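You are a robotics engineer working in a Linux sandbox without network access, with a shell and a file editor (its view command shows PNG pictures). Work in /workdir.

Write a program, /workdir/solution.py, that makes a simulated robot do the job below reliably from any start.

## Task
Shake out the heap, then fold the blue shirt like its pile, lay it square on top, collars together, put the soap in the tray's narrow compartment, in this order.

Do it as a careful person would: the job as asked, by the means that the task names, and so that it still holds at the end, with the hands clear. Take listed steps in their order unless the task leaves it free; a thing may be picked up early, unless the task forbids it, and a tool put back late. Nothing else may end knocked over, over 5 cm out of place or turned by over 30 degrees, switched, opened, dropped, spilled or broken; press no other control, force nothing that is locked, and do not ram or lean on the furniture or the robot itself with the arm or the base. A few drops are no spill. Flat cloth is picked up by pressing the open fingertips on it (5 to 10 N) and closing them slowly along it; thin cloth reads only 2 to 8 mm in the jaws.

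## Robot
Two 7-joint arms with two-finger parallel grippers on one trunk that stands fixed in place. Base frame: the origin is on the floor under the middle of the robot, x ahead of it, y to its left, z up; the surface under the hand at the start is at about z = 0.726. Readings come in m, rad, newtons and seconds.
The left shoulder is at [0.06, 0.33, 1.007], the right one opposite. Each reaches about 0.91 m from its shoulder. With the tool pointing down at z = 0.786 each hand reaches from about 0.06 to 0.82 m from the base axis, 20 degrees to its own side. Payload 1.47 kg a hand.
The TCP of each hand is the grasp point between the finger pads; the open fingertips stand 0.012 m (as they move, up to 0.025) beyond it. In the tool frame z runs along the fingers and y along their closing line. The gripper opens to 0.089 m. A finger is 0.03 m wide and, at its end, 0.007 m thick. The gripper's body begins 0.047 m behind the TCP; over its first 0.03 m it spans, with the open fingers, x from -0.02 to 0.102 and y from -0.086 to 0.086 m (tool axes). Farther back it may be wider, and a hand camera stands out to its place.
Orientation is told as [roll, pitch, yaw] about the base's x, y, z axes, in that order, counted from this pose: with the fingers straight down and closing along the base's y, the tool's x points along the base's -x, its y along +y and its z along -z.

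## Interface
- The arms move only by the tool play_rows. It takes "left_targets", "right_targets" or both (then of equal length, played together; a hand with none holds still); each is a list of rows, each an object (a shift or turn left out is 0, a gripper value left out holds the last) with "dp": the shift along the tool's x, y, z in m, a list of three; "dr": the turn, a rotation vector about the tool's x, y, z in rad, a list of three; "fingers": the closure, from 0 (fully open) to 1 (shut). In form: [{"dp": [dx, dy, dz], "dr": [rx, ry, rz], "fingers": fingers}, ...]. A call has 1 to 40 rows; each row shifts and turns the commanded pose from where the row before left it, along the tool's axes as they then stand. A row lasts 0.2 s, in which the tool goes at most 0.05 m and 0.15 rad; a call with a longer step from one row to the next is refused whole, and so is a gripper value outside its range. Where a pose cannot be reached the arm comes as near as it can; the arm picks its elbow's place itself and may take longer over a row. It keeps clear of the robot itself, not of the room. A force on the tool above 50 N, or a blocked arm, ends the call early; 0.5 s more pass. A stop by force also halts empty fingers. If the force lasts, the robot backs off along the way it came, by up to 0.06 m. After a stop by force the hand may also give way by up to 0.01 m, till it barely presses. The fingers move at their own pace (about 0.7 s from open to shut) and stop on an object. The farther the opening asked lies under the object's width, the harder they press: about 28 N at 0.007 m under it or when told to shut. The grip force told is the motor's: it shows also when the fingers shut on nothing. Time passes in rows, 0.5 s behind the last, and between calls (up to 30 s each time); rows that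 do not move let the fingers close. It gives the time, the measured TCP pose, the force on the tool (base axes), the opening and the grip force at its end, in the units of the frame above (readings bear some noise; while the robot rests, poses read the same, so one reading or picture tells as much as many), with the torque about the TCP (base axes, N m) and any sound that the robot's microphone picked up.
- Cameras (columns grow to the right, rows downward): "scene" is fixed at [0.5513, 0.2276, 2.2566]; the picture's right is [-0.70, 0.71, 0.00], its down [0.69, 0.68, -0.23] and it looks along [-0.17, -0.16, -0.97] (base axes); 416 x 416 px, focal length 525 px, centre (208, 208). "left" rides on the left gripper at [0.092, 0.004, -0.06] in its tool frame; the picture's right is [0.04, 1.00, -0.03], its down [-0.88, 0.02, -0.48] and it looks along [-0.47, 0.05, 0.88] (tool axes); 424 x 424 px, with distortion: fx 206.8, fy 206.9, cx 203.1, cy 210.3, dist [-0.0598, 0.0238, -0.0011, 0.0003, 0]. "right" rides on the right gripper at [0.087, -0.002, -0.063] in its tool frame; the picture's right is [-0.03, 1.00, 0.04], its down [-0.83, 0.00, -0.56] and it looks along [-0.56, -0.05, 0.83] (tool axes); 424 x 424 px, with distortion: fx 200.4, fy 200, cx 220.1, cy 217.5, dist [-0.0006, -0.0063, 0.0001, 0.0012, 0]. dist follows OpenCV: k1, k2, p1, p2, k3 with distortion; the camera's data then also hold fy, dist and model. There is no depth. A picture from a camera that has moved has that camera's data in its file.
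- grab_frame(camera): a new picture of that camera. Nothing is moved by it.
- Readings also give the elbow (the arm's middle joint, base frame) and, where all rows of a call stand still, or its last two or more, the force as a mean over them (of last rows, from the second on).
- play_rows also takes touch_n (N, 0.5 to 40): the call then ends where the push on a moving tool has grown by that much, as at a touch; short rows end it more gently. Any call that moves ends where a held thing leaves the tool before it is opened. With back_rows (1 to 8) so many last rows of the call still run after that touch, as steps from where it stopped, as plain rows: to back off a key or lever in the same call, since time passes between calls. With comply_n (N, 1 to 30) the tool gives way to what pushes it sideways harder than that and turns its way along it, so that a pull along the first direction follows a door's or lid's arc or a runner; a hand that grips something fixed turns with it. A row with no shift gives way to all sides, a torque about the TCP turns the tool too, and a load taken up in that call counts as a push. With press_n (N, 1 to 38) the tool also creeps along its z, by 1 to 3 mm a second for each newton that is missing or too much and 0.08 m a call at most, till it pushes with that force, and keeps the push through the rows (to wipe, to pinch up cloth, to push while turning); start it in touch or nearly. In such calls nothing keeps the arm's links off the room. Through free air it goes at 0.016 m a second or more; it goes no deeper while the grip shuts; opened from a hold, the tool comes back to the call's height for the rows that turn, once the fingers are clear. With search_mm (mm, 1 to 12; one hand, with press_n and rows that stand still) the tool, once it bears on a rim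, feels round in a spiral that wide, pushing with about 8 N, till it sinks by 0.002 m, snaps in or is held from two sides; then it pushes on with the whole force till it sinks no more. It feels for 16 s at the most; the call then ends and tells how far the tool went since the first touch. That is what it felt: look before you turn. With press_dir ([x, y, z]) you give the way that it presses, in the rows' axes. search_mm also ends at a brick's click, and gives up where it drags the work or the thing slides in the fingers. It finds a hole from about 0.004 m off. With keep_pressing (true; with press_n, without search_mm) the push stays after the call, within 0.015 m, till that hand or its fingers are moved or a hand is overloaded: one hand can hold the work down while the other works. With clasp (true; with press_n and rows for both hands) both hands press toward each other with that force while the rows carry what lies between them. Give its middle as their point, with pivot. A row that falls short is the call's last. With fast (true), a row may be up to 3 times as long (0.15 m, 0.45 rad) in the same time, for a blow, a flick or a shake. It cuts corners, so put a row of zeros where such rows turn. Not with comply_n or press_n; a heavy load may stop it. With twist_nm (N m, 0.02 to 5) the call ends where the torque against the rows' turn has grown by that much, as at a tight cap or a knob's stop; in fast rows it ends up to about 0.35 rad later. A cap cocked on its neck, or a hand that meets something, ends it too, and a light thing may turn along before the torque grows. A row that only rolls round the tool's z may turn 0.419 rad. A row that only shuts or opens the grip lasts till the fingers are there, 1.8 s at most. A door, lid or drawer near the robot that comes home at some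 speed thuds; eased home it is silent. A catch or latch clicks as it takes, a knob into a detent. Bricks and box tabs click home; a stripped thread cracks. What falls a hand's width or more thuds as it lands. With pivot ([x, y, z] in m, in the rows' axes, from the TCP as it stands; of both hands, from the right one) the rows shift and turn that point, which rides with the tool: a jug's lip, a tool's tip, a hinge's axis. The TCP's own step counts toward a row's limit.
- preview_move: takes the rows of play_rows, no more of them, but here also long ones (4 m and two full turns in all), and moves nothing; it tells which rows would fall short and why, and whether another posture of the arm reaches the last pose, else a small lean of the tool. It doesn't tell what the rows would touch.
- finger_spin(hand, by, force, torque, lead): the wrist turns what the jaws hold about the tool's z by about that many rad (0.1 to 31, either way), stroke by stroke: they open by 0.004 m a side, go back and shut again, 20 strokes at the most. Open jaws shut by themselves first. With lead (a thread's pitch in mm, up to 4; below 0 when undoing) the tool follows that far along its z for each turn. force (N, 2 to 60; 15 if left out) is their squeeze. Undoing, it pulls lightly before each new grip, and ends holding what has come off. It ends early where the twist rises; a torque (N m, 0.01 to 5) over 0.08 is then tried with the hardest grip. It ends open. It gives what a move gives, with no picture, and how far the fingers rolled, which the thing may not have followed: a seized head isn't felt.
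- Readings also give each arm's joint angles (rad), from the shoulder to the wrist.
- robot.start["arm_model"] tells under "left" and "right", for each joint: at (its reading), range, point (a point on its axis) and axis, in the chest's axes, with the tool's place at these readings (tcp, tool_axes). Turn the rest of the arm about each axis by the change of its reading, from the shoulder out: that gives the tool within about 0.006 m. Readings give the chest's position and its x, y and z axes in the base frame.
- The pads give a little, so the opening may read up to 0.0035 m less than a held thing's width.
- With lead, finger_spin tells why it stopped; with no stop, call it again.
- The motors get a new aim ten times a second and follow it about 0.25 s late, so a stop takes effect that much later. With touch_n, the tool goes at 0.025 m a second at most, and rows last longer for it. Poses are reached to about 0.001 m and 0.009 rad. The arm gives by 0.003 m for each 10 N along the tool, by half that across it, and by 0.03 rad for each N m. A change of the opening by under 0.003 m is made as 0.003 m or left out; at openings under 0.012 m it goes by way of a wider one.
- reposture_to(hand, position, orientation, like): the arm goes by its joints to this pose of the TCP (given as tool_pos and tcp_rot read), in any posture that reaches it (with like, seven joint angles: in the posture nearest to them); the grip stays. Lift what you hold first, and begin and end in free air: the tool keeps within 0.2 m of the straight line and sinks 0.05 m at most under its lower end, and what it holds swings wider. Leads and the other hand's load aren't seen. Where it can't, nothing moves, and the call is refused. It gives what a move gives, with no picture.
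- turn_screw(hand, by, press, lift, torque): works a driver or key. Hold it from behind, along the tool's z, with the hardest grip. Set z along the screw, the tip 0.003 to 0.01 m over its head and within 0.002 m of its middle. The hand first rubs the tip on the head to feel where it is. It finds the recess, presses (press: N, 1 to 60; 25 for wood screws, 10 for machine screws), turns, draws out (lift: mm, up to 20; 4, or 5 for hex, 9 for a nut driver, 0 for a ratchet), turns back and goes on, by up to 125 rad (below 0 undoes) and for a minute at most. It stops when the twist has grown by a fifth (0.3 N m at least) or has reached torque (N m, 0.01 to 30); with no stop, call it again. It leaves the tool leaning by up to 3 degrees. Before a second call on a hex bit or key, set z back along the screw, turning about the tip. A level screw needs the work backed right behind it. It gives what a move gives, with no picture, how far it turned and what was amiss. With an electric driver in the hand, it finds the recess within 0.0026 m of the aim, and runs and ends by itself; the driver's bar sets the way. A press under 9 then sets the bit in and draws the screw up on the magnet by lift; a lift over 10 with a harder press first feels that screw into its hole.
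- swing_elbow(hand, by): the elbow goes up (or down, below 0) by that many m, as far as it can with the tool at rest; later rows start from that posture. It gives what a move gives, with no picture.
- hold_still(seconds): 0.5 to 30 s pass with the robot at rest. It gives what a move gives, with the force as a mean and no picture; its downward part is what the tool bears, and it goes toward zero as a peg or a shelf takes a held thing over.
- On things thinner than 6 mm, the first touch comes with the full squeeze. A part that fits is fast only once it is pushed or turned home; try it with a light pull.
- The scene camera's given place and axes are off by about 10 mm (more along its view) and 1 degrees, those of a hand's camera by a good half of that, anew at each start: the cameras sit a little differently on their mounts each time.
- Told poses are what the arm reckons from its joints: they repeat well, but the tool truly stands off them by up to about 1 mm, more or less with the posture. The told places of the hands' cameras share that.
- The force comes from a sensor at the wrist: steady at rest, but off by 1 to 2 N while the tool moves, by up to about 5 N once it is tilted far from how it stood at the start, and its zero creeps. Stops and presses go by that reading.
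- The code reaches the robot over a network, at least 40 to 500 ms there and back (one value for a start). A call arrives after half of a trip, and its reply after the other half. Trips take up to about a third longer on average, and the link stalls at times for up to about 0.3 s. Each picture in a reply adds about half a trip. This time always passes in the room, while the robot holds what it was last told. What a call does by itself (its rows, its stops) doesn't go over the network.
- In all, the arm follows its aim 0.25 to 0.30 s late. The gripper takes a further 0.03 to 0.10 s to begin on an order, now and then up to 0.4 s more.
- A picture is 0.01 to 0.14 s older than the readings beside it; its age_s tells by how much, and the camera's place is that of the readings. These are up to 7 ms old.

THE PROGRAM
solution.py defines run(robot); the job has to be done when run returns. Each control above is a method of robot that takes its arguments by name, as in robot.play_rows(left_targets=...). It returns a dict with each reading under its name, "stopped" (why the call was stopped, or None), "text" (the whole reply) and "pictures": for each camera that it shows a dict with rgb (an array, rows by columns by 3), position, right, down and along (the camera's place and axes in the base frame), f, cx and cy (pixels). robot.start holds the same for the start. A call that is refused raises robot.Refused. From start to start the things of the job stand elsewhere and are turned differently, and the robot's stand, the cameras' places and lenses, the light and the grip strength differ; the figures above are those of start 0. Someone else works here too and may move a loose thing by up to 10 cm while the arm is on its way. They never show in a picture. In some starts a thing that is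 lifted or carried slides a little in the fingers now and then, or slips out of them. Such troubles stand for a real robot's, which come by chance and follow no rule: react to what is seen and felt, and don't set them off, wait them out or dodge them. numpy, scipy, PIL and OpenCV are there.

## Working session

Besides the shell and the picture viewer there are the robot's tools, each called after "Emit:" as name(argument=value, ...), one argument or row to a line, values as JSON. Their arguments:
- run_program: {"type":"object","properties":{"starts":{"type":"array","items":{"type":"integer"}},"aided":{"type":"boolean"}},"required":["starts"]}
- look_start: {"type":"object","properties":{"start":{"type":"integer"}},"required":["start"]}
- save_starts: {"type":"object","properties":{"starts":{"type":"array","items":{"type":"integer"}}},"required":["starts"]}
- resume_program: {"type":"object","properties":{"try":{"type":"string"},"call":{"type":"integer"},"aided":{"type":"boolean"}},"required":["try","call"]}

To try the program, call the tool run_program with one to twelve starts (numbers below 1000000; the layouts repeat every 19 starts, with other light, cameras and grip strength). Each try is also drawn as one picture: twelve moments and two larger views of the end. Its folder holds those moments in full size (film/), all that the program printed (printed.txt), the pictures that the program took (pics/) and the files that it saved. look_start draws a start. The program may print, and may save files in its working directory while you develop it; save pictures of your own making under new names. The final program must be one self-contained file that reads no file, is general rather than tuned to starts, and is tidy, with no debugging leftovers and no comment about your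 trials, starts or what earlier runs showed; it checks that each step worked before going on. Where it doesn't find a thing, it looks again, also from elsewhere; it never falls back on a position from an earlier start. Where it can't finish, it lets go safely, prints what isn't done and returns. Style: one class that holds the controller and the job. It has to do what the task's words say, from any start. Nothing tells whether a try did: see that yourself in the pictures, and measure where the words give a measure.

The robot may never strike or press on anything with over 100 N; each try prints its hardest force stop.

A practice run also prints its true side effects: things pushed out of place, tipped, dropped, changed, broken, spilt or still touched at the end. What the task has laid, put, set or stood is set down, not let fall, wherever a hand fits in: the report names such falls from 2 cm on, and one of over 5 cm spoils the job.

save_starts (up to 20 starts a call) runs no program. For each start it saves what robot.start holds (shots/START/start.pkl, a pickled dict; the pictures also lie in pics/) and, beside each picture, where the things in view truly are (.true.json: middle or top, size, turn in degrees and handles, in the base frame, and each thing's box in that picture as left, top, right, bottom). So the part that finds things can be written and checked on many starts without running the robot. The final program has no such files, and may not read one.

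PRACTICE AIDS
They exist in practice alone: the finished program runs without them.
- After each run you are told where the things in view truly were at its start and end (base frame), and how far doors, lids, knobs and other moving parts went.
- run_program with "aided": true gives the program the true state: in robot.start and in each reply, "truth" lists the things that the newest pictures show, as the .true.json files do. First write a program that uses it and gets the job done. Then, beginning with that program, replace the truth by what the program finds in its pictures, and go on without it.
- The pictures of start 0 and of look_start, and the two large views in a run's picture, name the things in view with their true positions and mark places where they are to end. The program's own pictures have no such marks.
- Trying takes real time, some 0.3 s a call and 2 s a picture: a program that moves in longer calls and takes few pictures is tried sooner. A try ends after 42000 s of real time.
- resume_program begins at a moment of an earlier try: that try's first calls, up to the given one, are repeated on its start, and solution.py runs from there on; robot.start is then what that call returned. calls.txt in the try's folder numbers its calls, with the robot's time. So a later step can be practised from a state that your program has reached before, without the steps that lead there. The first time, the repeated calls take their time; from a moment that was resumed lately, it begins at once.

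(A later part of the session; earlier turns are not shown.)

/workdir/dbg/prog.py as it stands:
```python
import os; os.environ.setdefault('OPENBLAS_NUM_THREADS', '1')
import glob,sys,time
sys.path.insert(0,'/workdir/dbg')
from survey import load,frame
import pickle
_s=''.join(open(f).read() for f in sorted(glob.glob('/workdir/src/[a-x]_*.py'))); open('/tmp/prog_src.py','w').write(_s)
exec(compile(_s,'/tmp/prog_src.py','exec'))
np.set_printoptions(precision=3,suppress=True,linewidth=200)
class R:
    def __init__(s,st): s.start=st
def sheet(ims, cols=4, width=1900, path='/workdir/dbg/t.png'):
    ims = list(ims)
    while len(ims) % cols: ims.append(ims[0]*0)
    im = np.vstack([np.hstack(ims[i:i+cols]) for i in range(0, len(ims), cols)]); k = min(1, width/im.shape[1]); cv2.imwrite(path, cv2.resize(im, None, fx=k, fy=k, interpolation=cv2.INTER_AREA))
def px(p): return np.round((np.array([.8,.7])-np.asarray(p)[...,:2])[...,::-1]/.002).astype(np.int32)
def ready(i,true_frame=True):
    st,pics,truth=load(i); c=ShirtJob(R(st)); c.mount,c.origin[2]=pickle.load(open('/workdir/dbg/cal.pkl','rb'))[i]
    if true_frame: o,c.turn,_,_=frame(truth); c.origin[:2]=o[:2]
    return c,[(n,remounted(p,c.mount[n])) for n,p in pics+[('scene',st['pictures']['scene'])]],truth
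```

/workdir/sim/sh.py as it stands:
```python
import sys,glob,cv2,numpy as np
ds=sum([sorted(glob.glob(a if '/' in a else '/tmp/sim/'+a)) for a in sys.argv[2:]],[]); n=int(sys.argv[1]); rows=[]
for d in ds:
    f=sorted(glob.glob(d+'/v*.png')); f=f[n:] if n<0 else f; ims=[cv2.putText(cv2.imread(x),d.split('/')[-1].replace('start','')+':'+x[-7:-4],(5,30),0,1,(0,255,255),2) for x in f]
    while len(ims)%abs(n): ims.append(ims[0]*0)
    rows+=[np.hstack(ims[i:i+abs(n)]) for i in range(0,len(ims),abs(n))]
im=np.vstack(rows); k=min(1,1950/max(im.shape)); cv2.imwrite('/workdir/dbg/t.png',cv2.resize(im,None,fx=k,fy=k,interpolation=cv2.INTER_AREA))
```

```bash
cd /workdir; cat src/e_cloth.py src/f_rigid.py
```

```text
    # ---------------------------------------------------------------- finding the shirt

    def lookup(self, image, points):
        """Values of a map in the cells nearest to these places."""
        index = ((self.cells[0, 0] - points) / self.CELL + 0.5).astype(int)
        return image[index[..., 0].clip(0, image.shape[0] - 1), index[..., 1].clip(0, image.shape[1] - 1)]

    def drawn(self, outline):
        mask = np.zeros(self.cells.shape[:2], np.uint8)
        return cv2.fillPoly(mask, [np.round((self.cells[0, 0] - outline) / self.CELL).astype(np.int32)[:, ::-1].copy()], 1) > 0

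    def outline(self, mask, spacing):
        columns, rows = max(cv2.findContours(mask.astype(np.uint8), cv2.RETR_EXTERNAL, cv2.CHAIN_APPROX_NONE)[0], key=len)[:, 0].T
        return resampled(self.cells[rows, columns][::3], spacing)

    def match_cut(self, cloth):
        """Lay the shirt's cut on the cloth, doubled over where the cloth's near edge is. Gives the pose of the cut
        (the middle of its hem and its heading), where that edge is, and how much stays unexplained."""
        cut, depth = depth_map(self.drawn(CUT), self.CELL), depth_map(cloth, self.CELL)
        crease = np.percentile(np.where(cloth, self.cells[..., 0], 1).min(0)[cloth.any(0)], 40)
        rim, inner = self.outline(cloth, 0.02), self.cells[::22, ::22][cloth[::22, ::22]]
        rim = rim[rim[:, 0] > crease + 0.03]
        weight = np.minimum(rim[:, 0] - crease, 0.25)
        seen = np.vstack([rim, inner])
        seen = np.stack([seen, seen * [-1, 1] + [2 * crease, 0]])[:, None]
        pattern = self.cells[::26, ::26][cut[::26, ::26] > 0]

        def misfit(poses):
            covered = self.lookup(cut, turned(seen - poses[:, None, :2], -poses[:, 2:])).max(0)
            laid = turned(pattern, poses[:, 2:]) + poses[:, None, :2]
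            laid[..., 0] = crease + np.abs(laid[..., 0] - crease)
            off = np.abs(covered[:, :len(rim)])
            return (off / (off + 0.015) @ weight / weight.sum() + (-covered[:, len(rim):] / 0.03).clip(0, 1).mean(1)
                    + (-self.lookup(depth, laid) / 0.05).clip(0, 1).mean(1))

        grid = np.stack(np.meshgrid(crease + np.arange(0, 0.42, 0.04), inner[:, 1].mean() + np.arange(-0.12, 0.13, 0.04),
                                    np.arange(0, 2 * np.pi, 0.13)), -1).reshape(-1, 3)
        from_middle = lambda poses: poses - np.c_[0.35 * unit(poses[:, 2]), np.zeros(len(poses))]
        cost = misfit(from_middle(grid))
        for keep, spread in zip((150, 100, 60, 40, 30, 20, 12, 8, 6, 4), 0.02 * 0.78 ** np.arange(10)):
            trials = grid[np.argsort(cost)[:keep], None] + self.chance.normal(size=(keep, 14, 3)) * [1, 1, 3] * spread * (np.arange(14) > 0)[:, None]
            cost = misfit(from_middle(trials.reshape(-1, 3))).reshape(keep, -1)
            grid, cost = trials[np.arange(keep), cost.argmin(1)], cost.min(1)
        return from_middle(grid)[cost.argmin()], crease, cost.min()

    def fit_outline(self, cloth, outline, pose):
        """Shift and turn an outline from a pose till it lies on the cloth's rim: its pose, and how far off each point stays."""
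        depth = depth_map(cloth, self.CELL)
        off = lambda pose: self.sample(depth, pose[:2] + turned(outline, pose[2]))
        for tolerance in (0.05, 0.008):
            pose = optimize.least_squares(off, pose, loss="soft_l1", f_scale=tolerance, x_scale=[1, 1, 3],
                                          jac=lambda pose: optimize.approx_fprime(pose, off, 0.002)).x
        return pose, off(pose)

    def extent(self, cloth, axis, at):
        """From where to where the cloth reaches along an axis of the bench, at this value of the other one."""
        places = self.cells[cloth & (np.abs(self.cells[..., 1 - axis] - at) < 0.008)]
        if not len(places):
            raise Trouble("the shirt is not where it was laid")
        return np.array([places[:, axis].min(), places[:, axis].max()])

    def find_cloth(self, picture, height=0.005):
        """Map of the loose shirt in a picture."""
        blue, _ = self.tints(picture, height)
        pile = corners(self.pile)
        eye = self.to_bench(picture["position"])
        pile = np.vstack([pile, eye[:2] + (pile - eye[:2]) * eye[2] / (eye[2] - PILE_TOP)]).astype(np.float32)
        free = ~grown(self.drawn(cv2.convexHull(pile)[:, 0]), 5) & (self.cells[..., 0] > -0.02) & (np.abs(self.cells[..., 1]) < HALF_BENCH + 0.01)
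        return largest_blob((blue > max(0.25, 0.5 * np.percentile(blue[free], 98))) & free, 5)

    def hold_near(self, cloth, point, inset=0.02):
        """The place nearest to a point that lies far enough inside the cloth for a pinch."""
        places = self.cells[(depth_map(cloth, self.CELL) > inset) & self.bare_bench()]
        if not len(places):
            raise Trouble("no part of the shirt lies where it can be pinched")
        return places[norm(places - np.asarray(point)[..., None, :]).argmin(-1)]

    def bare_bench(self):
        """Where the fingers can press on the bench itself."""
        return (self.cells[..., 0] > 0.012) & (self.cells[..., 1] < WALL_SIDE + 0.015) & ~self.inside(self.tray, 0.03) & ~self.inside(self.basket, 0.04)

    def can_pinch(self, grips):
        """Whether the hands reach these places together."""
        lines = []
        for hand, place in grips.items():
            if not 0.2 < norm(self.from_shoulder(hand, place)) < 0.85:
                return False
            goal = self.level_grip(hand, [*place, 0], self.outward(hand, place))
            line = self.arm_line(hand, np.r_[goal["at"], goal["yaw"], goal["lean"]])
            camera = goal["at"] + tool_axes(goal["yaw"], goal["lean"]).apply(TIP_TO_CAMERA)
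            lines.append(np.vstack([np.linspace(line[:-1], line[1:], 8).reshape(-1, 3), camera, goal["at"] + [0, 0, 0.1]]))
        return len(lines) < 2 or norm(lines[0][:, None] - lines[1]).min() > 0.15

    def best_grips(self, cloth, pose, crease):
        """The two single-layer places on the cloth's rim that come nearest to a corner of the hem and the shoulder
        of the same side: the grips, their distance in the cut, and how far they are from those two."""
        rim = resampled(CUT, 0.012)
        laid = turned(rim, pose[2]) + pose[:2]
        twin = turned(laid * [-1, 1] + [2 * crease, 0] - pose[:2], -pose[2])
        laid[:, 0] = crease + np.abs(laid[:, 0] - crease)
        single = (self.lookup(depth_map(self.drawn(CUT), self.CELL), twin) < -0.012) | (laid[:, 0] < crease + 0.05)
        places = self.hold_near(cloth, laid)
        doubt = 2 * np.abs(self.lookup(depth_map(cloth, self.CELL), laid)) + ~single
        cost = np.min([(1.5 * norm(rim - HALF_CUT[0] * side) + doubt)[:, None] + norm(rim - SHOULDER * side) + doubt
                       for side in np.array([[1, 1], [1, -1]])], 0)
        for hem, shoulder in np.transpose(np.unravel_index(np.argsort(cost, axis=None)[:(cost < 0.4).sum()], cost.shape)):
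            pair = sorted(places[[hem, shoulder]], key=lambda place: -place[1])
            for grips in (dict(zip(HANDS, pair)), dict(zip(HANDS, pair[::-1]))):
                if self.can_pinch(grips):
                    return grips, norm(rim[hem] - rim[shoulder]) - 0.04, cost[hem, shoulder]
        return None, None, None

    def loose_end(self, cloth):
        """Which hand pinches a corner that sticks out of tangled cloth, and where."""
        rim = self.outline(cloth, 0.01)
        places = self.hold_near(cloth, rim)
        bluntness = self.lookup(blur(cloth, 18), rim) - 0.2 * rim[:, 0] + 0.03 * self.chance.normal(size=len(rim))
        for place in places[np.argsort(bluntness)]:
            for hand in HANDS if place[1] > 0.08 else HANDS[::-1]:
                if self.can_pinch({hand: place}):
                    return hand, place
        raise Trouble("the shirt is out of reach")

    # ---------------------------------------------------------------- the survey

    def survey(self):
        shots = [(camera, self.robot.start["pictures"][camera]) for camera in CAMERAS]
        for target in ([0.32, -0.45], [0.25, -0.6], [0.25, -0.3]):
            self.reposture("right", self.pose_above("right", np.array(target), 0.66))
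            self.shift_frame([0, -0.15], 0)
            self.tray = self.find_tray(self.picture("right"), 0.0)
            if self.tray:
                break
            self.shift_frame([0, 0.15], 0)
        else:
            raise Trouble("the tray is not found")
        self.shift_frame(self.tray.centre - [0.045 + self.tray.size[0] / 2, -0.4] @ flat_axes(self.tray.angle), self.tray.angle)
        self.tray = self.tray._replace(centre=np.array([0.29, -0.4]))
        views = {"left": [self.rest_pose("left"), self.view_pose("left", [0.27, 0.1, 0.48], [0.3, 0.05], -0.9),
                          self.view_pose("left", [0.28, 0.33, 0.5], [0.36, 0.36], 0.3), self.pose_above("left", np.array([0.36, 0.44]), 0.62)],
                 "right": [self.view_pose("right", [0.28, -0.45, 0.46], [0.3, -0.48], -0.9), self.view_pose("right", [0.24, -0.18, 0.5], [0.33, -0.1], 0.6),
                           self.pose_above("right", np.array([0.4, -0.3]), 0.55), self.rest_pose("right")]}
        for step in range(4):
            for h in HANDS[::-1]:
                self.reposture(h, views[h][step])
            shots += [(h, self.picture(h)) for h in HANDS]
        shots.append(("scene", self.picture("scene")))
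        self.calibrate(shots)
        left, right = ([remounted(picture, self.mount[h]) for camera, picture in shots[3:] if camera == h] for h in HANDS)
        self.find_bench(left + right, self.find_tray(right[-1], 0.0) or self.tray)
        self.locate_tray()
        self.tray_home = self.tray
        self.basket, self.basket_rim = self.find_basket(left, np.array([0.39, 0.45]), np.arange(0.07, 0.105, 0.008))
        if not self.basket:
            raise Trouble("the basket is not found")
        self.basket_home = self.basket
        self.rest()

    def locate_tray(self):
        """Look for the tray and its pile where the tray should be, then round about."""
        for offset in ([0, 0], [0.06, 0.08], [0.06, -0.08], [-0.06, 0]):
            picture = self.look_at("right", self.tray.centre + offset, 0.66)
            tray = self.find_tray(picture, self.tray.angle)
            if tray and tray.size[0] < tray.size[1]:
                tray = Box(tray.centre, wrap(tray.angle + np.pi / 2, self.tray.angle, np.pi), tray.size[::-1])
            pile = tray and 1.4 < tray.size[0] / tray.size[1] < 1.7 and self.find_pile(picture, tray)
            if pile:
                self.tray, self.pile = tray, pile
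                return
        raise Trouble("the tray with the pile is not found")

    # ---------------------------------------------------------------- basket, tray and soap

    def move_basket(self, corner, angle):
        """Slide the basket by its right wall till its near right corner is at this place."""
        def grip(corner, angle, lift=0.0, **more):
            at = [*(corner + 0.075 * unit(angle)), self.basket_rim - 0.028 + lift]
            return {"left": dict(at=at, yaw=angle, lean=0.6 * unit(angle), **more)}

        start = corners(self.basket)[2], self.basket.angle
        self.travel(grip(*start, 0.1))
        self.go(grip(*start, 0.035, gap=0.05), speed=0.2)
        self.go(grip(*start), touch_n=8)
        self.move({"left": dict(gap=0)})
        if not self.holds("left"):
            raise Trouble("the basket's wall is not in the jaws")
        self.move(grip(corner, angle, 0.002), speed=0.15)
        pose = self.pose("left")
        self.basket = Box(pose[:2] + (self.basket.size / 2 - [0.075, 0]) @ flat_axes(pose[3]), pose[3], self.basket.size)
        self.move({"left": dict(gap=0.04)})
        self.go({"left": self.shifted("left", [-0.03, 0, 0.1])}, {"left": dict(gap=JAWS)})

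    def put_basket(self, corner, angle):
        for _ in range(4):
            pictures = [self.look_at("left", self.basket.centre - [0, side], 0.55) for side in (0.14, 0.03)]
            self.basket = self.find_basket(pictures, self.basket.centre, [self.basket_rim])[0] or self.basket
            if norm(corners(self.basket)[2] - corner) < 0.02 and abs(self.basket.angle - angle) < 0.1:
                return
            try:
                self.move_basket(corner, angle)
            except Trouble:
                self.let_go()
        raise Trouble("the basket does not go to its place")

    def basket_aside(self, far):
        """Put the basket along the bench's left edge: out of the shirt's way, or where the hand can reach into it."""
        v = HALF_BENCH - 0.02 - self.basket_home.size[1]
        self.put_basket(np.array([min(self.farthest("left", v, 0.055, 0.005) - 0.075, 0.55) if far else 0.28, v]), 0.0)

    def turn_tray(self, centre, angle):
        """Straddle the rim at the narrow compartment with the open jaws, and turn the tray as with a wrench."""
        tray, way = self.tray, np.sign(angle - self.tray.angle)

        def straddle(share, height, slant):
            heading_now = tray.angle + share * (angle - tray.angle)
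            middle = tray.centre + share * (centre - tray.centre)
            if 0 < share < 1:
                middle[0] = max(middle[0], np.abs(unit(heading_now)) @ tray.size / 2 - 0.005)
            at = middle - (tray.size[0] / 2 - 0.003) * unit(heading_now)
            yaw = heading_now - way * slant
            return {"right": dict(at=[*at, height], yaw=yaw, lean=0.15 * unit(yaw), gap=JAWS)}

        self.travel(straddle(0, 0.15, 0.9))
        self.go(straddle(0, 0.02, 0.9), speed=0.2)
        self.go(straddle(0, -0.005, 0.9), touch_n=8)
        self.move(*[straddle(share, -0.005, 0.33) for share in np.linspace(0, 1, 15)], speed=0.15)
        done = (self.pose("right")[3] + way * 0.33 - tray.angle) / (angle - tray.angle)
        self.tray = Box(tray.centre + done * (centre - tray.centre), tray.angle + done * (angle - tray.angle), tray.size)
        self.move({"right": dict(yaw=self.tray.angle - way * 0.7)}, speed=0.15)
        self.go({"right": self.shifted("right", [0, 0, 0.15])})

    def put_tray(self, centre, angle):
        for _ in range(4):
            self.locate_tray()
            if abs(self.tray.angle - angle) < 0.12 and norm(self.tray.centre - centre) < 0.03:
                return
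            try:
                if abs(self.tray.angle - angle) < 0.3:
                    self.turn_tray((centre + self.tray.centre) / 2, angle - np.copysign(0.5, angle))
                self.turn_tray(centre, angle)
            except Trouble:
                self.let_go()
        raise Trouble("the tray does not go to its place")

    def locate_soap(self, hand):
        """Find the soap from close above; if it is not where it was, search the bench from higher up."""
        for target, height in [(self.soap_place, 0.3), (self.soap_place, 0.55), ([0.2, 0.35], 0.6), ([0.25, 0], 0.6), ([0.2, -0.2], 0.6)]:
            soap = self.find_soap(self.look_at(hand, np.array(target), height))
            if soap and (height > 0.3 or norm(soap.centre - target) > 0.05):
                soap = self.find_soap(self.look_at(hand, soap.centre, 0.3))
            if soap:
                self.soap_place = soap.centre
                return soap
        raise Trouble("the soap is not found")

    def carry_soap(self, hand, target, yaw):
        """Take the soap across its width, set it down at the target, and see that it lies there."""
        soap = self.locate_soap(hand)
        grip = lambda height: {hand: self.level_grip(hand, [*soap.centre, height], wrap(soap.angle, -0.7, np.pi), gap=0.075)}
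        self.travel(grip(0.15))
        self.go(grip(0.035), speed=0.2)
        self.go(grip(0.01), touch_n=6)
        self.move({hand: dict(gap=0.03)})
        if not 0.034 < self.state[hand + "_gripper_width"] < 0.06:
            raise Trouble("the soap is not in the jaws")
        over = lambda height: {hand: self.level_grip(hand, [*target, height], yaw)}
        self.go({hand: self.shifted(hand, [0, 0, 0.11])}, over(0.12), over(0.025), speed=0.24)
        self.move(over(0.006), touch_n=3)
        self.soap_place = np.array(target)
        self.move({hand: dict(gap=self.state[hand + "_gripper_width"] + 0.012)})
        self.move({hand: self.shifted(hand, [0, 0, 0.14])}, {hand: dict(gap=JAWS)}, speed=0.2)
        if norm(self.locate_soap(hand).centre - target) > 0.02:
            raise Trouble("the soap does not lie where it was set")

    def feel_bench(self, place):
        """Take the bench's height from a touch on a bare place."""
        touch = lambda height: {"left": self.level_grip("left", [*place, height], 0.0, gap=0.012)}
        self.travel(touch(0.12))
        self.go(touch(0.012), speed=0.2)
        if not self.move(touch(-0.012), touch_n=4, speed=0.01):
            self.origin[2] += np.clip(self.place("left")[2] - touch(0)["left"]["at"][2], -0.008, 0.008)
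        self.move(touch(0.15), {"left": dict(gap=JAWS)})

    def clear_bench(self):
        """Make room for the shirt: the soap waits in the basket, and the basket at the back."""
        self.soap_place = np.array([0.12, 0.42])
        self.basket_aside(far=False)
        self.persist(lambda: self.carry_soap("left", self.basket.centre - [0.04, 0], 0.0))
        self.basket_aside(far=True)
        self.feel_bench([0.2, 0.42])
        self.rest()
```

```bash
cd /workdir; cat src/g_shirt.py src/h_job.py src/z_dev.py; cat /tmp/e.py; cat ed; cat lg
```

```text
    # ---------------------------------------------------------------- handling cloth

    def pinch(self, grips, yaw=None, gap=0.045, floor=0.0):
        """Press the open fingertips on the cloth at each hand's place, shut them and lift a little."""
        at = lambda height: {h: self.level_grip(h, [*place, floor + height], self.outward(h, place) if yaw is None else yaw, gap=gap)
                             for h, place in grips.items()}
        self.travel(at(0.14))
        self.go(at(0.02), {**at(0.0), "speed": 0.1}, speed=0.35)
        for _ in range(8):
            push = {h: self.force(h)[2] for h in grips}
            if all(3 < force < 14 for force in push.values()):
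                break
            self.move({h: self.shifted(h, [0, 0, -0.004 if force < 1.2 else 0.0002 * force - 0.003]) for h, force in push.items()})
        shut = lambda lift, gap, rows: {**{h: self.shifted(h, [0, 0, lift], gap=gap) for h in grips}, "rows": rows}
        self.carry(shut(-0.001, gap / 2, 1), shut(0.0, 0, 4), shut(0.03, 0, 1), hands=grips)

    def carry(self, *legs, hands=HANDS, **options):
        self.go(*legs, **options)
        if not all(self.holds(h) for h in hands):
            raise Trouble("the shirt is not in the jaws")

    def bar(self, middle, height, span, angle=np.pi / 2, yaw=0.0, lean=0.0, **more):
        """A leg that has the hands this far apart, the left one towards the heading angle from their middle."""
        return {**{h: dict(at=[*(middle + SIDE[h] * span / 2 * unit(angle)), height], yaw=yaw, lean=[lean, 0]) for h in HANDS}, **more}

    def tension(self):
        line = self.place("left") - self.place("right")
        return (self.force("right") - self.force("left")) @ line / norm(line) / 2

    def release(self, *hands):
        hands = hands or HANDS
        self.move({**{h: dict(gap=0.045) for h in hands}, "rows": 2}, {**{h: self.shifted(h, [0, 0, 0.14]) for h in hands}, "speed": 0.3},
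                  {h: dict(gap=JAWS) for h in hands})
        self.rest(*hands)

    def let_go(self):
        """Set down whatever the hands hold on the free part of the bench, and bring them to rest."""
        laden = [h for h in HANDS if self.state[h + "_finger_force"] > 5 and self.state[h + "_gripper_width"] > 0.0008 and self.place(h)[2] > 0.08]
        if laden:
            over = lambda height: {h: dict(at=[0.22, 0.08 + SIDE[h] * 0.12, height], yaw=0.0) for h in laden}
            self.move(over(max(self.place(h)[2] for h in laden)), over(0.05), speed=0.3)
            self.move(over(0.006), touch_n=4)
        self.move({h: dict(gap=min(self.state[h + "_gripper_width"] + 0.03, JAWS)) for h in HANDS})
        self.move({h: self.shifted(h, [0, 0, max(0.2 - self.place(h)[2], 0)]) for h in HANDS}, {h: dict(gap=JAWS) for h in HANDS}, speed=0.3)
        self.rest()

    def shake(self, hands):
        """Legs that shake what the hands hold."""
        strokes = [[0.04, 0, -0.11], [0, 0, 0], [-0.04, 0, -0.11], [0, 0, 0]]
        self.carry(*[{h: self.shifted(h, stroke) for h in hands} for stroke in strokes], hands=hands, speed=0.7)

    def trail(self, hand, place):
        """Hoist the shirt in one hand, shake it, trail its lowest end on the bench, and pinch that with the other hand."""
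        other, side = OTHER[hand], SIDE[hand]
        top = np.array([0.24, 0.11 - 0.11 * side, 0.82])
        end = top + [0, 0.46 * side, -0.46]
        self.travel({other: as_goal(self.view_pose(other, np.array([0.16, top[1] - 0.24 * side, 0.5]), top[:2] + [0.05, 0], 0.5 * side))})
        self.pinch({hand: place}, floor=0.006)
        self.carry({hand: self.shifted(hand, [0, 0, 0.2])}, {hand: dict(at=top, yaw=self.outward(hand, top))}, hands=[hand])
        self.shake([hand])
        self.carry({hand: dict(at=end, yaw=self.outward(hand, end))}, hands=[hand], speed=0.35)
        cloth = self.find_cloth(self.picture(other)) & (side * (self.cells[..., 1] - top[1]) < 0.28)
        if not cloth.any():
            raise Trouble("the shirt's end is not found")
        points = self.cells[cloth]
        self.pinch({other: self.hold_near(cloth, points[norm(points - end[:2]).argmax()])}, floor=0.003)

    def lane_middle(self, span):
        """Where the middle between the hands goes so that the shirt lands between tray and wall."""
        return min(corners(self.tray)[:, 1].max() + span / 2 + 0.11, WALL_SIDE - span / 2)

    def hang(self, span, step, height):
        """Lift the shirt in both hands, draw them apart till it is taut, and shake it. Gives their distance."""
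        held = lambda span: self.bar([0.25, self.lane_middle(span)], height, span)
        self.carry({h: self.shifted(h, 0.03 * (self.place(OTHER[h]) - self.place(h)) + [0, 0, 0.17]) for h in HANDS}, held(span))
        slack = min(self.tension(), 1.0)
        while self.tension() < slack + 0.9 and span < 0.78:
            span += step
            self.carry(held(span))
        if self.tension() > slack + 2.5:
            span -= min((self.tension() - slack - 1.2) / 130, step)
            self.carry(held(span))
        self.shake(HANDS)
        return span

    def lay(self, path, v, span, **hands):
        """Take the hands side by side along a path of (u, height, speed), and let go."""
        for h in HANDS:
            self.straighten(h)
        self.carry(*[self.bar([u, v], height, span, speed=speed, **hands) for u, height, speed in path])
        self.release()

    def common_reach(self, v, span, height):
        return min(self.farthest(h, v + SIDE[h] * span / 2, height) for h in HANDS)

    def lay_towards(self, span, drop):
        """Lay the hanging shirt out from the back of the bench to its near edge. That turns it over."""
        v = self.lane_middle(span)
        far = min(0.03 + drop, self.common_reach(v, span, drop + 0.03))
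        self.lay([(far, drop + 0.03, 0.3), (far, drop - 0.03, 0.15), (0.23, 0.2, 0.35), (0.03, 0.022, 0.25)], v, span)

    def lay_away(self, span):
        """Lay the shirt, which hangs by one side, out from the near edge to the back, with its sleeves tucked under."""
        v = self.lane_middle(span)
        far = min(0.49, self.common_reach(v, span, 0.02))
        self.lay([(0.14, 0.62, 0.25), (0.14, 0.57, 0.15), (0.01, 0.46, 0.25), (0.01, 0.42, 0.2), (far - 0.05, 0.06, 0.3), (far, 0.02, 0.15)], v, span)

    def spread_shirt(self):
        """Shake the shirt out and lay it down, again and again, till it lies flat across the bench, front up. Gives its pose."""
        for _ in range(14):
            try:
                cloth = self.find_cloth(self.picture("left"))
                pose, crease, misfit = self.match_cut(cloth)
                grips, span, doubt = self.best_grips(cloth, pose, crease) if misfit < 0.55 else (None, None, None)
                if not grips:
                    self.trail(*self.loose_end(cloth))
                    self.lay_towards(self.hang(0.48, 0.06, 0.65), 0.52)
                    continue
                ready = misfit < 0.45 and doubt < 0.12 and abs(np.cos(pose[2])) < 0.4 and pose[0] > crease + 0.1 and self.front_shows(pose)
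                self.pinch(grips, floor=0.001)
                span = self.hang(span - 0.02, 0.03, 0.67)
                if not ready:
                    self.lay_towards(span, 0.58)
                    continue
                self.lay_away(span)
                side = np.sign(np.sin(pose[2]))
                pose, off = self.fit_outline(self.find_cloth(self.picture("left")), BODY, [0.27, self.lane_middle(span) - 0.3 * side, side * np.pi / 2])
                if np.percentile(np.abs(off), 90) < 0.02:
                    return pose
            except Trouble:
                self.let_go()
        raise Trouble("the shirt does not come to lie flat")

    # ---------------------------------------------------------------- folding

    def fold_across(self, pose):
        """Lift the shirt by its side seams so that it doubles over, give it a quarter turn, and lay it down with
        the chest on top. Gives the way that the collar then points along u, 1 or -1."""
        seams = sorted(pose[:2] + turned(np.array([[CROSS_FOLD, 0.218], [CROSS_FOLD, -0.218]]), pose[2]), key=lambda place: -place[0])
        middle, span, way = np.mean(seams, 0), 0.43, -np.sign(np.sin(pose[2]))
        v = np.clip(self.to_bench([0.06, 0, 0])[1] + 0.17, 0.2, WALL_SIDE - span / 2)
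        start, end = (0.04, 0.41) if way < 0 else (0.42, 0.05)
        self.pinch(dict(zip(HANDS, seams)), yaw=0.0)
        self.carry(self.bar(middle, 0.2, span, 0.1, 0.1), self.bar(middle, 0.36, span, 0.6, 0.5), self.bar([0.23, 0.2], 0.4, span, 1.1, 0.8),
                   self.bar([0.23, v], 0.4, span, yaw=1.0), speed=0.35)
        self.lay([(start, 0.4, 0.25), (start, 0.34, 0.15), (end + 0.05 * way, 0.05, 0.3), (end, 0.015, 0.15)], v, span, yaw=1.0)
        return way

    def side_fold_line(self, way):
        """Where to pinch the doubled shirt, at the hem that lies under the chest and at the cross fold; and how far it reaches to the right."""
        cloth = self.find_cloth(self.look_at("left", np.array([0.22, 0.25]), 0.6))
        fold, collar = self.extent(cloth, 0, self.cells[cloth][:, 1].mean())[::int(way)]
        waist, neck = self.extent(cloth, 1, fold + 0.04 * way), self.extent(cloth, 1, collar - 0.012 * way)
        if abs(abs(collar - fold) - 0.35) > 0.03 or abs(np.ptp(waist) - 0.47) > 0.04 or abs(waist.mean() - neck.mean()) > 0.04:
            raise Trouble("the doubled shirt does not lie square")
        line = [[fold + way * (CROSS_FOLD - 0.035), neck.mean() - SIDE_FOLD], [fold + way * 0.024, waist.mean() - SIDE_FOLD]]
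        return np.array(sorted(line)), self.cells[cloth][:, 1].min()

    def fold_onto_pile(self, way):
        """Lift the doubled shirt along its right fold line, so that this side folds back, give it a quarter turn,
        and lay it on the pile so that its other side folds under."""
        _, right = self.side_fold_line(way)
        self.rest("left")
        self.put_tray(np.array([0.175, min(right - 0.025, 0.04) - self.tray.size[0] / 2]), -way * np.pi / 2)
        line, _ = self.side_fold_line(way)
        self.pinch(dict(zip(HANDS, line)), yaw=0.0, gap=0.06, floor=0.003)
        middle, span, pile = line.mean(0), norm(line[0] - line[1]) + 0.008, self.pile
        angle = wrap(pile.angle, np.pi / 2, np.pi)
        aim = pile.centre + (0.027 + span / 2 - pile.size[0] / 2) * unit(pile.angle)
        swing = lambda middle, height, angle, lean, speed: self.bar(middle, height, span, angle, angle - np.pi, lean, speed=speed)
        over = lambda beyond, height, lean, speed: swing(aim + beyond * unit(angle - np.pi / 2), PILE_TOP + height, angle, lean, speed)
        self.carry(swing(middle, 0.15, np.pi, 0, 0.25), swing(middle, 0.35, 2.6, 0, 0.35), swing((middle + aim) / 2, 0.54, 2.0, 0.4, 0.35), over(-0.1, 0.53, 0.5, 0.35))
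        self.carry(over(-0.1, 0.46, 0.5, 0.15), over(0.23, 0.215, 0.5, 0.3), over(0.08, 0.21, 0.3, 0.3), over(-0.04, 0.11, 0.3, 0.3), over(-0.11, 0.03, 0.3, 0.15))
        self.release()

    # ---------------------------------------------------------------- the job

    def persist(self, step, tries=3):
        for left in range(tries)[::-1]:
            try:
                return step()
            except Trouble:
                self.let_go()
                if not left:
                    raise


import time, pickle, traceback, sys
np.set_printoptions(precision=3, suppress=True, linewidth=200)
def px(p): return np.round((np.array([.8,.7])-np.asarray(p)[...,:2])[...,::-1]/.002).astype(np.int32)
class Dev(ShirtJob):
    def __init__(s, robot):
        s.n = 0; s.truth = {}; s.hist = []; s.f = open('log.txt', 'w'); s.note(robot.start); s.last = None
        super().__init__(robot)
    def note(s, r):
        for t in r.get('truth') or []:
            n = t['name']
            if n != 'folded blue shirt' or n not in s.truth or t['centre'][2] > s.truth[n]['centre'][2] - .005: s.truth[n] = t
    def log(s, *a): print(*a, file=s.f, flush=True)
    def keys(s):
        sh = s.truth['blue shirt']; return s.to_bench(sh['own_corners'] + [sh['neck']])
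    def memory(s):
        return {k: ('box', *v) if isinstance(v, Box) else v.copy() if hasattr(v, 'copy') else v for k, v in s.__dict__.items() if k not in ('robot','state','cells','f','hist','truth','last','chance','n')}
    def call(s, name, **k):
        who = [f.name for f in traceback.extract_stack() if f.name not in ('call','move','go','carry','<lambda>','<listcomp>','picture','persist')][-2:]
        t = time.time()
        try: r = super().call(name, **k)
        except Exception as e: s.log('REFUSED', who, str(e)[:200]); raise
        s.n += 1; s.note(r); s.hist.append((name, k, dict(r), s.memory()))
        if name == 'grab_frame':
            s.log(f"[{s.n}] pic {k['camera']} {who[0]}/{who[1]}", *((*np.round(s.keys()*100).astype(int).tolist(), s.truth['blue shirt']['lies_open']) if 'blue shirt' in s.truth else ()))
        else:
            s.log(f"[{s.n}] {who[0]}/{who[1]} {time.time()-t:.0f}s t={r.get('t')} {(r.get('stopped') or '')[10:90]}",
              *[f"{h[0]}:{s.place(h)} w={s.state[h+'_gripper_width']*1000:.1f} F={s.force(h).round(1)}" for h in HANDS if h+'_targets' in k or k.get('hand')==h],
              *[l.replace('out of reach, approached as far as the arm can','OOR') for l in r['text'].split('\n') if 'reach' in l or 'sound' in l or 'heard' in l or 'meet' in l])
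        return r
    def picture(s, camera):
        s.last = super().picture(camera); return s.last
    def let_go(s):
        s.log('LET GO', sys.exc_info()[1]); super().let_go()
    def show(s, cloth=None, lines=(), pts=(), height=0.005, text=''):
        v = s.top_view(s.last, height)[0][..., ::-1].copy()
        if cloth is not None: cv2.drawContours(v, cv2.findContours(cloth.astype(np.uint8), 0, 1)[0], -1, (0,255,0), 1)
        for l in lines: cv2.polylines(v, [px(l)], True, (0,255,255), 1)
        for p in pts: cv2.circle(v, px(p).tolist(), 3, (0,0,255), -1)
        if 'blue shirt' in s.truth:
            for n, p in zip(['H1','H2','S1','S2','N'], s.keys()): cv2.circle(v, px(p).tolist(), 2, (0,255,255), -1); cv2.putText(v, n, px(p).tolist(), 0, .45, (0,255,255))
        cv2.putText(v, text, (200, 75), 0, .6, (0,255,255)); cv2.imwrite(f'v{s.n:03d}.png', v[50:440, 30:660])
    def true_face(s):
        K = s.keys()[:, :2]; a, b = K[4]-K[:2].mean(0), K[1]-K[0]; return a[0]*b[1]-a[1]*b[0] < 0
    def fit_outline(s, cloth, outline, pose):
        p, off = super().fit_outline(cloth, outline, pose); s.log('OUTLINE', p, np.int32(off*1000)); s.show(cloth, pts=p[:2]+turned(outline, p[2]), text='%.3f' % np.percentile(abs(off), 90)); return p, off
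    def side_fold_line(s, way):
        r = [()]
        try: r = super().side_fold_line(way); s.log('LINE', *r[0], r[1]); return r
        finally: s.show(s.find_cloth(s.last), pts=r[0])
    def match_cut(s, cloth):
        r = super().match_cut(cloth); s.seen(cloth, *r); s.limit -= 1; assert s.limit; return r
    limit = 99
    def front_shows(s, pose):
        s.look_at('left' if np.sin(pose[2]) > 0 else 'right', pose[:2]+.58*unit(pose[2]), .3); s.picture('scene'); return s.true_face()
    def hang(s, *a):
        r = super().hang(*a); s.picture('scene'); return r
    def seen(s, cloth, pose, crease, misfit):
        o = turned(resampled(CUT, .01), pose[2])+pose[:2]; o[:, 0] = crease+abs(o[:, 0]-crease); s.log('FIT', pose, '%.3f %.2f' % (crease, misfit)); s.show(cloth, [o], text='%.2f' % misfit)
for _n in ('find_tray', 'find_pile', 'find_soap', 'find_basket', 'best_grips'):
    def _w(s, *a, _n=_n, **k):
        r = getattr(super(Dev, s), _n)(*a, **k); s.log('  ', _n, str(r).replace('array', '').replace('np.float64', '')); return r
    setattr(Dev, _n, _w)
def run(robot):
    c = Dev(robot)
    try: experiment(c)
    except Exception: c.log(traceback.format_exc())
    pickle.dump(c.hist, open('hist.pkl', 'wb'))
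def experiment(c):
    c.limit = 5; c.survey(); c.clear_bench()
    c.fold_onto_pile(c.fold_across(c.spread_shirt())); c.picture('right'); c.show(height=.055)
#!/bin/bash
cd /workdir; (echo "from dbg.ed import *"; cat) | python3 - && src/mk.sh /tmp/e.py
#!/bin/bash
# lg RUN FROM [TO]
awk -v a=$2 -v b=${3:-9999} 'match($0,/^\[[0-9]+\]/){n=substr($0,2,RLENGTH-2)+0} n>=a&&n<=b' /workdir/runs/${1/_/_start}/log.txt | grep -v "travel/reposture" | sed 's/\[[-0-9]*, [-0-9]*, [-0-9]*\] //g; s/  */ /g; s/ F=/ /g; s/\[ /[/g; s/ \]/]/g; s/\b0\././g; s/the force on the tool changed by as much as was asked; the[ c]*/TOUCH /' | cut -c1-200
```

```bash
cd /workdir; python3 sim/sh.py 4 'runs/022*'; cat dbg/h.py; cat dbg/ed.py; ls runs/022_start3 runs/022_start3/pics
```

```text
from prog import *
_H={}
def hist(run):
    d=glob.glob('/workdir/runs/'+run.replace('_','_start'))[0]
    if d not in _H: _H[d]=pickle.load(open(d+'/hist.pkl','rb'))
    return _H[d]
def at(run,n):
    H=hist(run); n=n if n>0 else len(H)+n+1; name,k,r,mem=H[n-1]; c=ShirtJob(R([e[2] for e in H[:n] if 'left_tool_pos' in e[2]][-1]))
    c.__dict__.update({k:Box(*v[1:]) if isinstance(v,tuple) and isinstance(v[0],str) else v for k,v in mem.items()})
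    tr={}
    for e in H[:n]:
        for t in e[2].get('truth') or []:
            m=t['name']
            if m!='folded blue shirt' or m not in tr or t['centre'][2]>tr[m]['centre'][2]-.005: tr[m]=t
    return c,(remounted(r['pictures'][k['camera']],c.mount[k['camera']]) if name=='grab_frame' else None),tr
def patch(c,p,centre,half,h,size=480,angle=0):
    o=np.linspace(half,-half,size); g=centre+np.stack(np.meshgrid(o,o,indexing='ij'),-1)@flat_axes(angle)
    return cv2.remap(np.ascontiguousarray(p['rgb'][...,::-1]),project(p,c.to_base(np.dstack([g,np.full(g.shape[:2],h)]))).astype(np.float32),None,cv2.INTER_CUBIC), lambda q: np.int32(np.round(((half-(np.asarray(q)[...,:2]-centre)@flat_axes(angle).T)/(2*half)*(size-1))[...,::-1]))
def packet(run,n,size=620,marks=True):
    c,p,tr=at(run,n); P=tr['folded blue shirt']; a=wrap(np.radians(P['yaw']+90)-c.turn,c.tray.angle,np.pi); b=Box(c.to_bench(P['centre'])[:2],a,np.array([.372,.286]))
    im,f=patch(c,p,b.centre,.25,.058,size,a); S=tr['blue shirt']; loc=lambda q:(c.to_bench(q)[...,:2]-b.centre)@flat_axes(a).T
    if marks:
        for q in resampled(corners(b),.02): cv2.circle(im,f(q).tolist(),1,(0,0,255),-1)
        for q in S['corners']: cv2.circle(im,f(c.to_bench([*q[:2],0])).tolist(),3,(0,255,0),-1)
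        for q in S['own_corners']+[S['neck']]: cv2.circle(im,f(c.to_bench(q)).tolist(),2,(0,255,255),-1)
    cv2.putText(im,f'{run}:{n}',(5,20),0,.6,(0,255,255),2); return im
if __name__=='__main__':
    sheet([packet(a.split(':')[0],int(a.split(':')[1])) for a in sys.argv[2:]],int(sys.argv[1]))
def sub(p, *pairs):
    p = p if '/' in p else '/workdir/src/'+p; s = open(p).read()
    for a, b in zip(pairs[::2], pairs[1::2]):
        assert s.count(a) == 1, (s.count(a), a); s = s.replace(a, b)
    open(p, 'w').write(s)
def put(text, after=None):
    """replace the method of that name wherever it stands in src (or add it after another)"""
    import re, glob
    text = text.strip('\n')+'\n\n'; name = after or re.search(r'def (\w+)', text)[1]
    for p in glob.glob('/workdir/src/[a-x]_*.py'):
        s = open(p).read(); m = re.search(r'^    def %s\(.*?(?=^    def |^    # ----|^\S|\Z)' % name, s, re.S | re.M)
        if m: open(p, 'w').write(s[:m.start()]+(m[0].rstrip('\n')+'\n\n' if after else '')+(text if '\n' in text.strip() else '')+s[m.end():]); return
    raise KeyError(name)
runs/022_start3:
calls.txt
film
film.png
hist.pkl
log.txt
pics
printed.txt
solution.py
v071.png
v097.png
v111.png
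v128.png
v147.png
v159.png
v171.png
v182.png

runs/022_start3/pics:
000_left.json
000_left.png
000_right.json
000_right.png
000_scene.json
000_scene.png
002_right.json
002_right.png
006_left.json
006_left.png
007_right.json
007_right.png
011_left.json
011_left.png
012_right.json
012_right.png
016_left.json
016_left.png
017_right.json
017_right.png
020_left.json
020_left.png
021_right.json
021_right.png
022_scene.json
022_scene.png
025_right.json
025_right.png
030_left.json
030_left.png
032_left.json
032_left.png
044_left.json
044_left.png
046_left.json
046_left.png
048_left.json
048_left.png
061_left.json
061_left.png
063_left.json
063_left.png
065_left.json
065_left.png
077_left.json
077_left.png
079_left.json
079_left.png
087_left.json
087_left.png
100_left.json
100_left.png
113_scene.json
113_scene.png
119_left.json
119_left.png
130_scene.json
130_scene.png
136_left.json
136_left.png
138_right.json
138_right.png
139_scene.json
139_scene.png
149_scene.json
149_scene.png
155_left.json
155_left.png
157_right.json
157_right.png
158_scene.json
158_scene.png
170_scene.json
170_scene.png
175_left.json
175_left.png
189_left.json
189_left.png
192_right.json
192_right.png
201_right.json
201_right.png
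203_left.json
203_left.png
215_right.json
215_right.png
```

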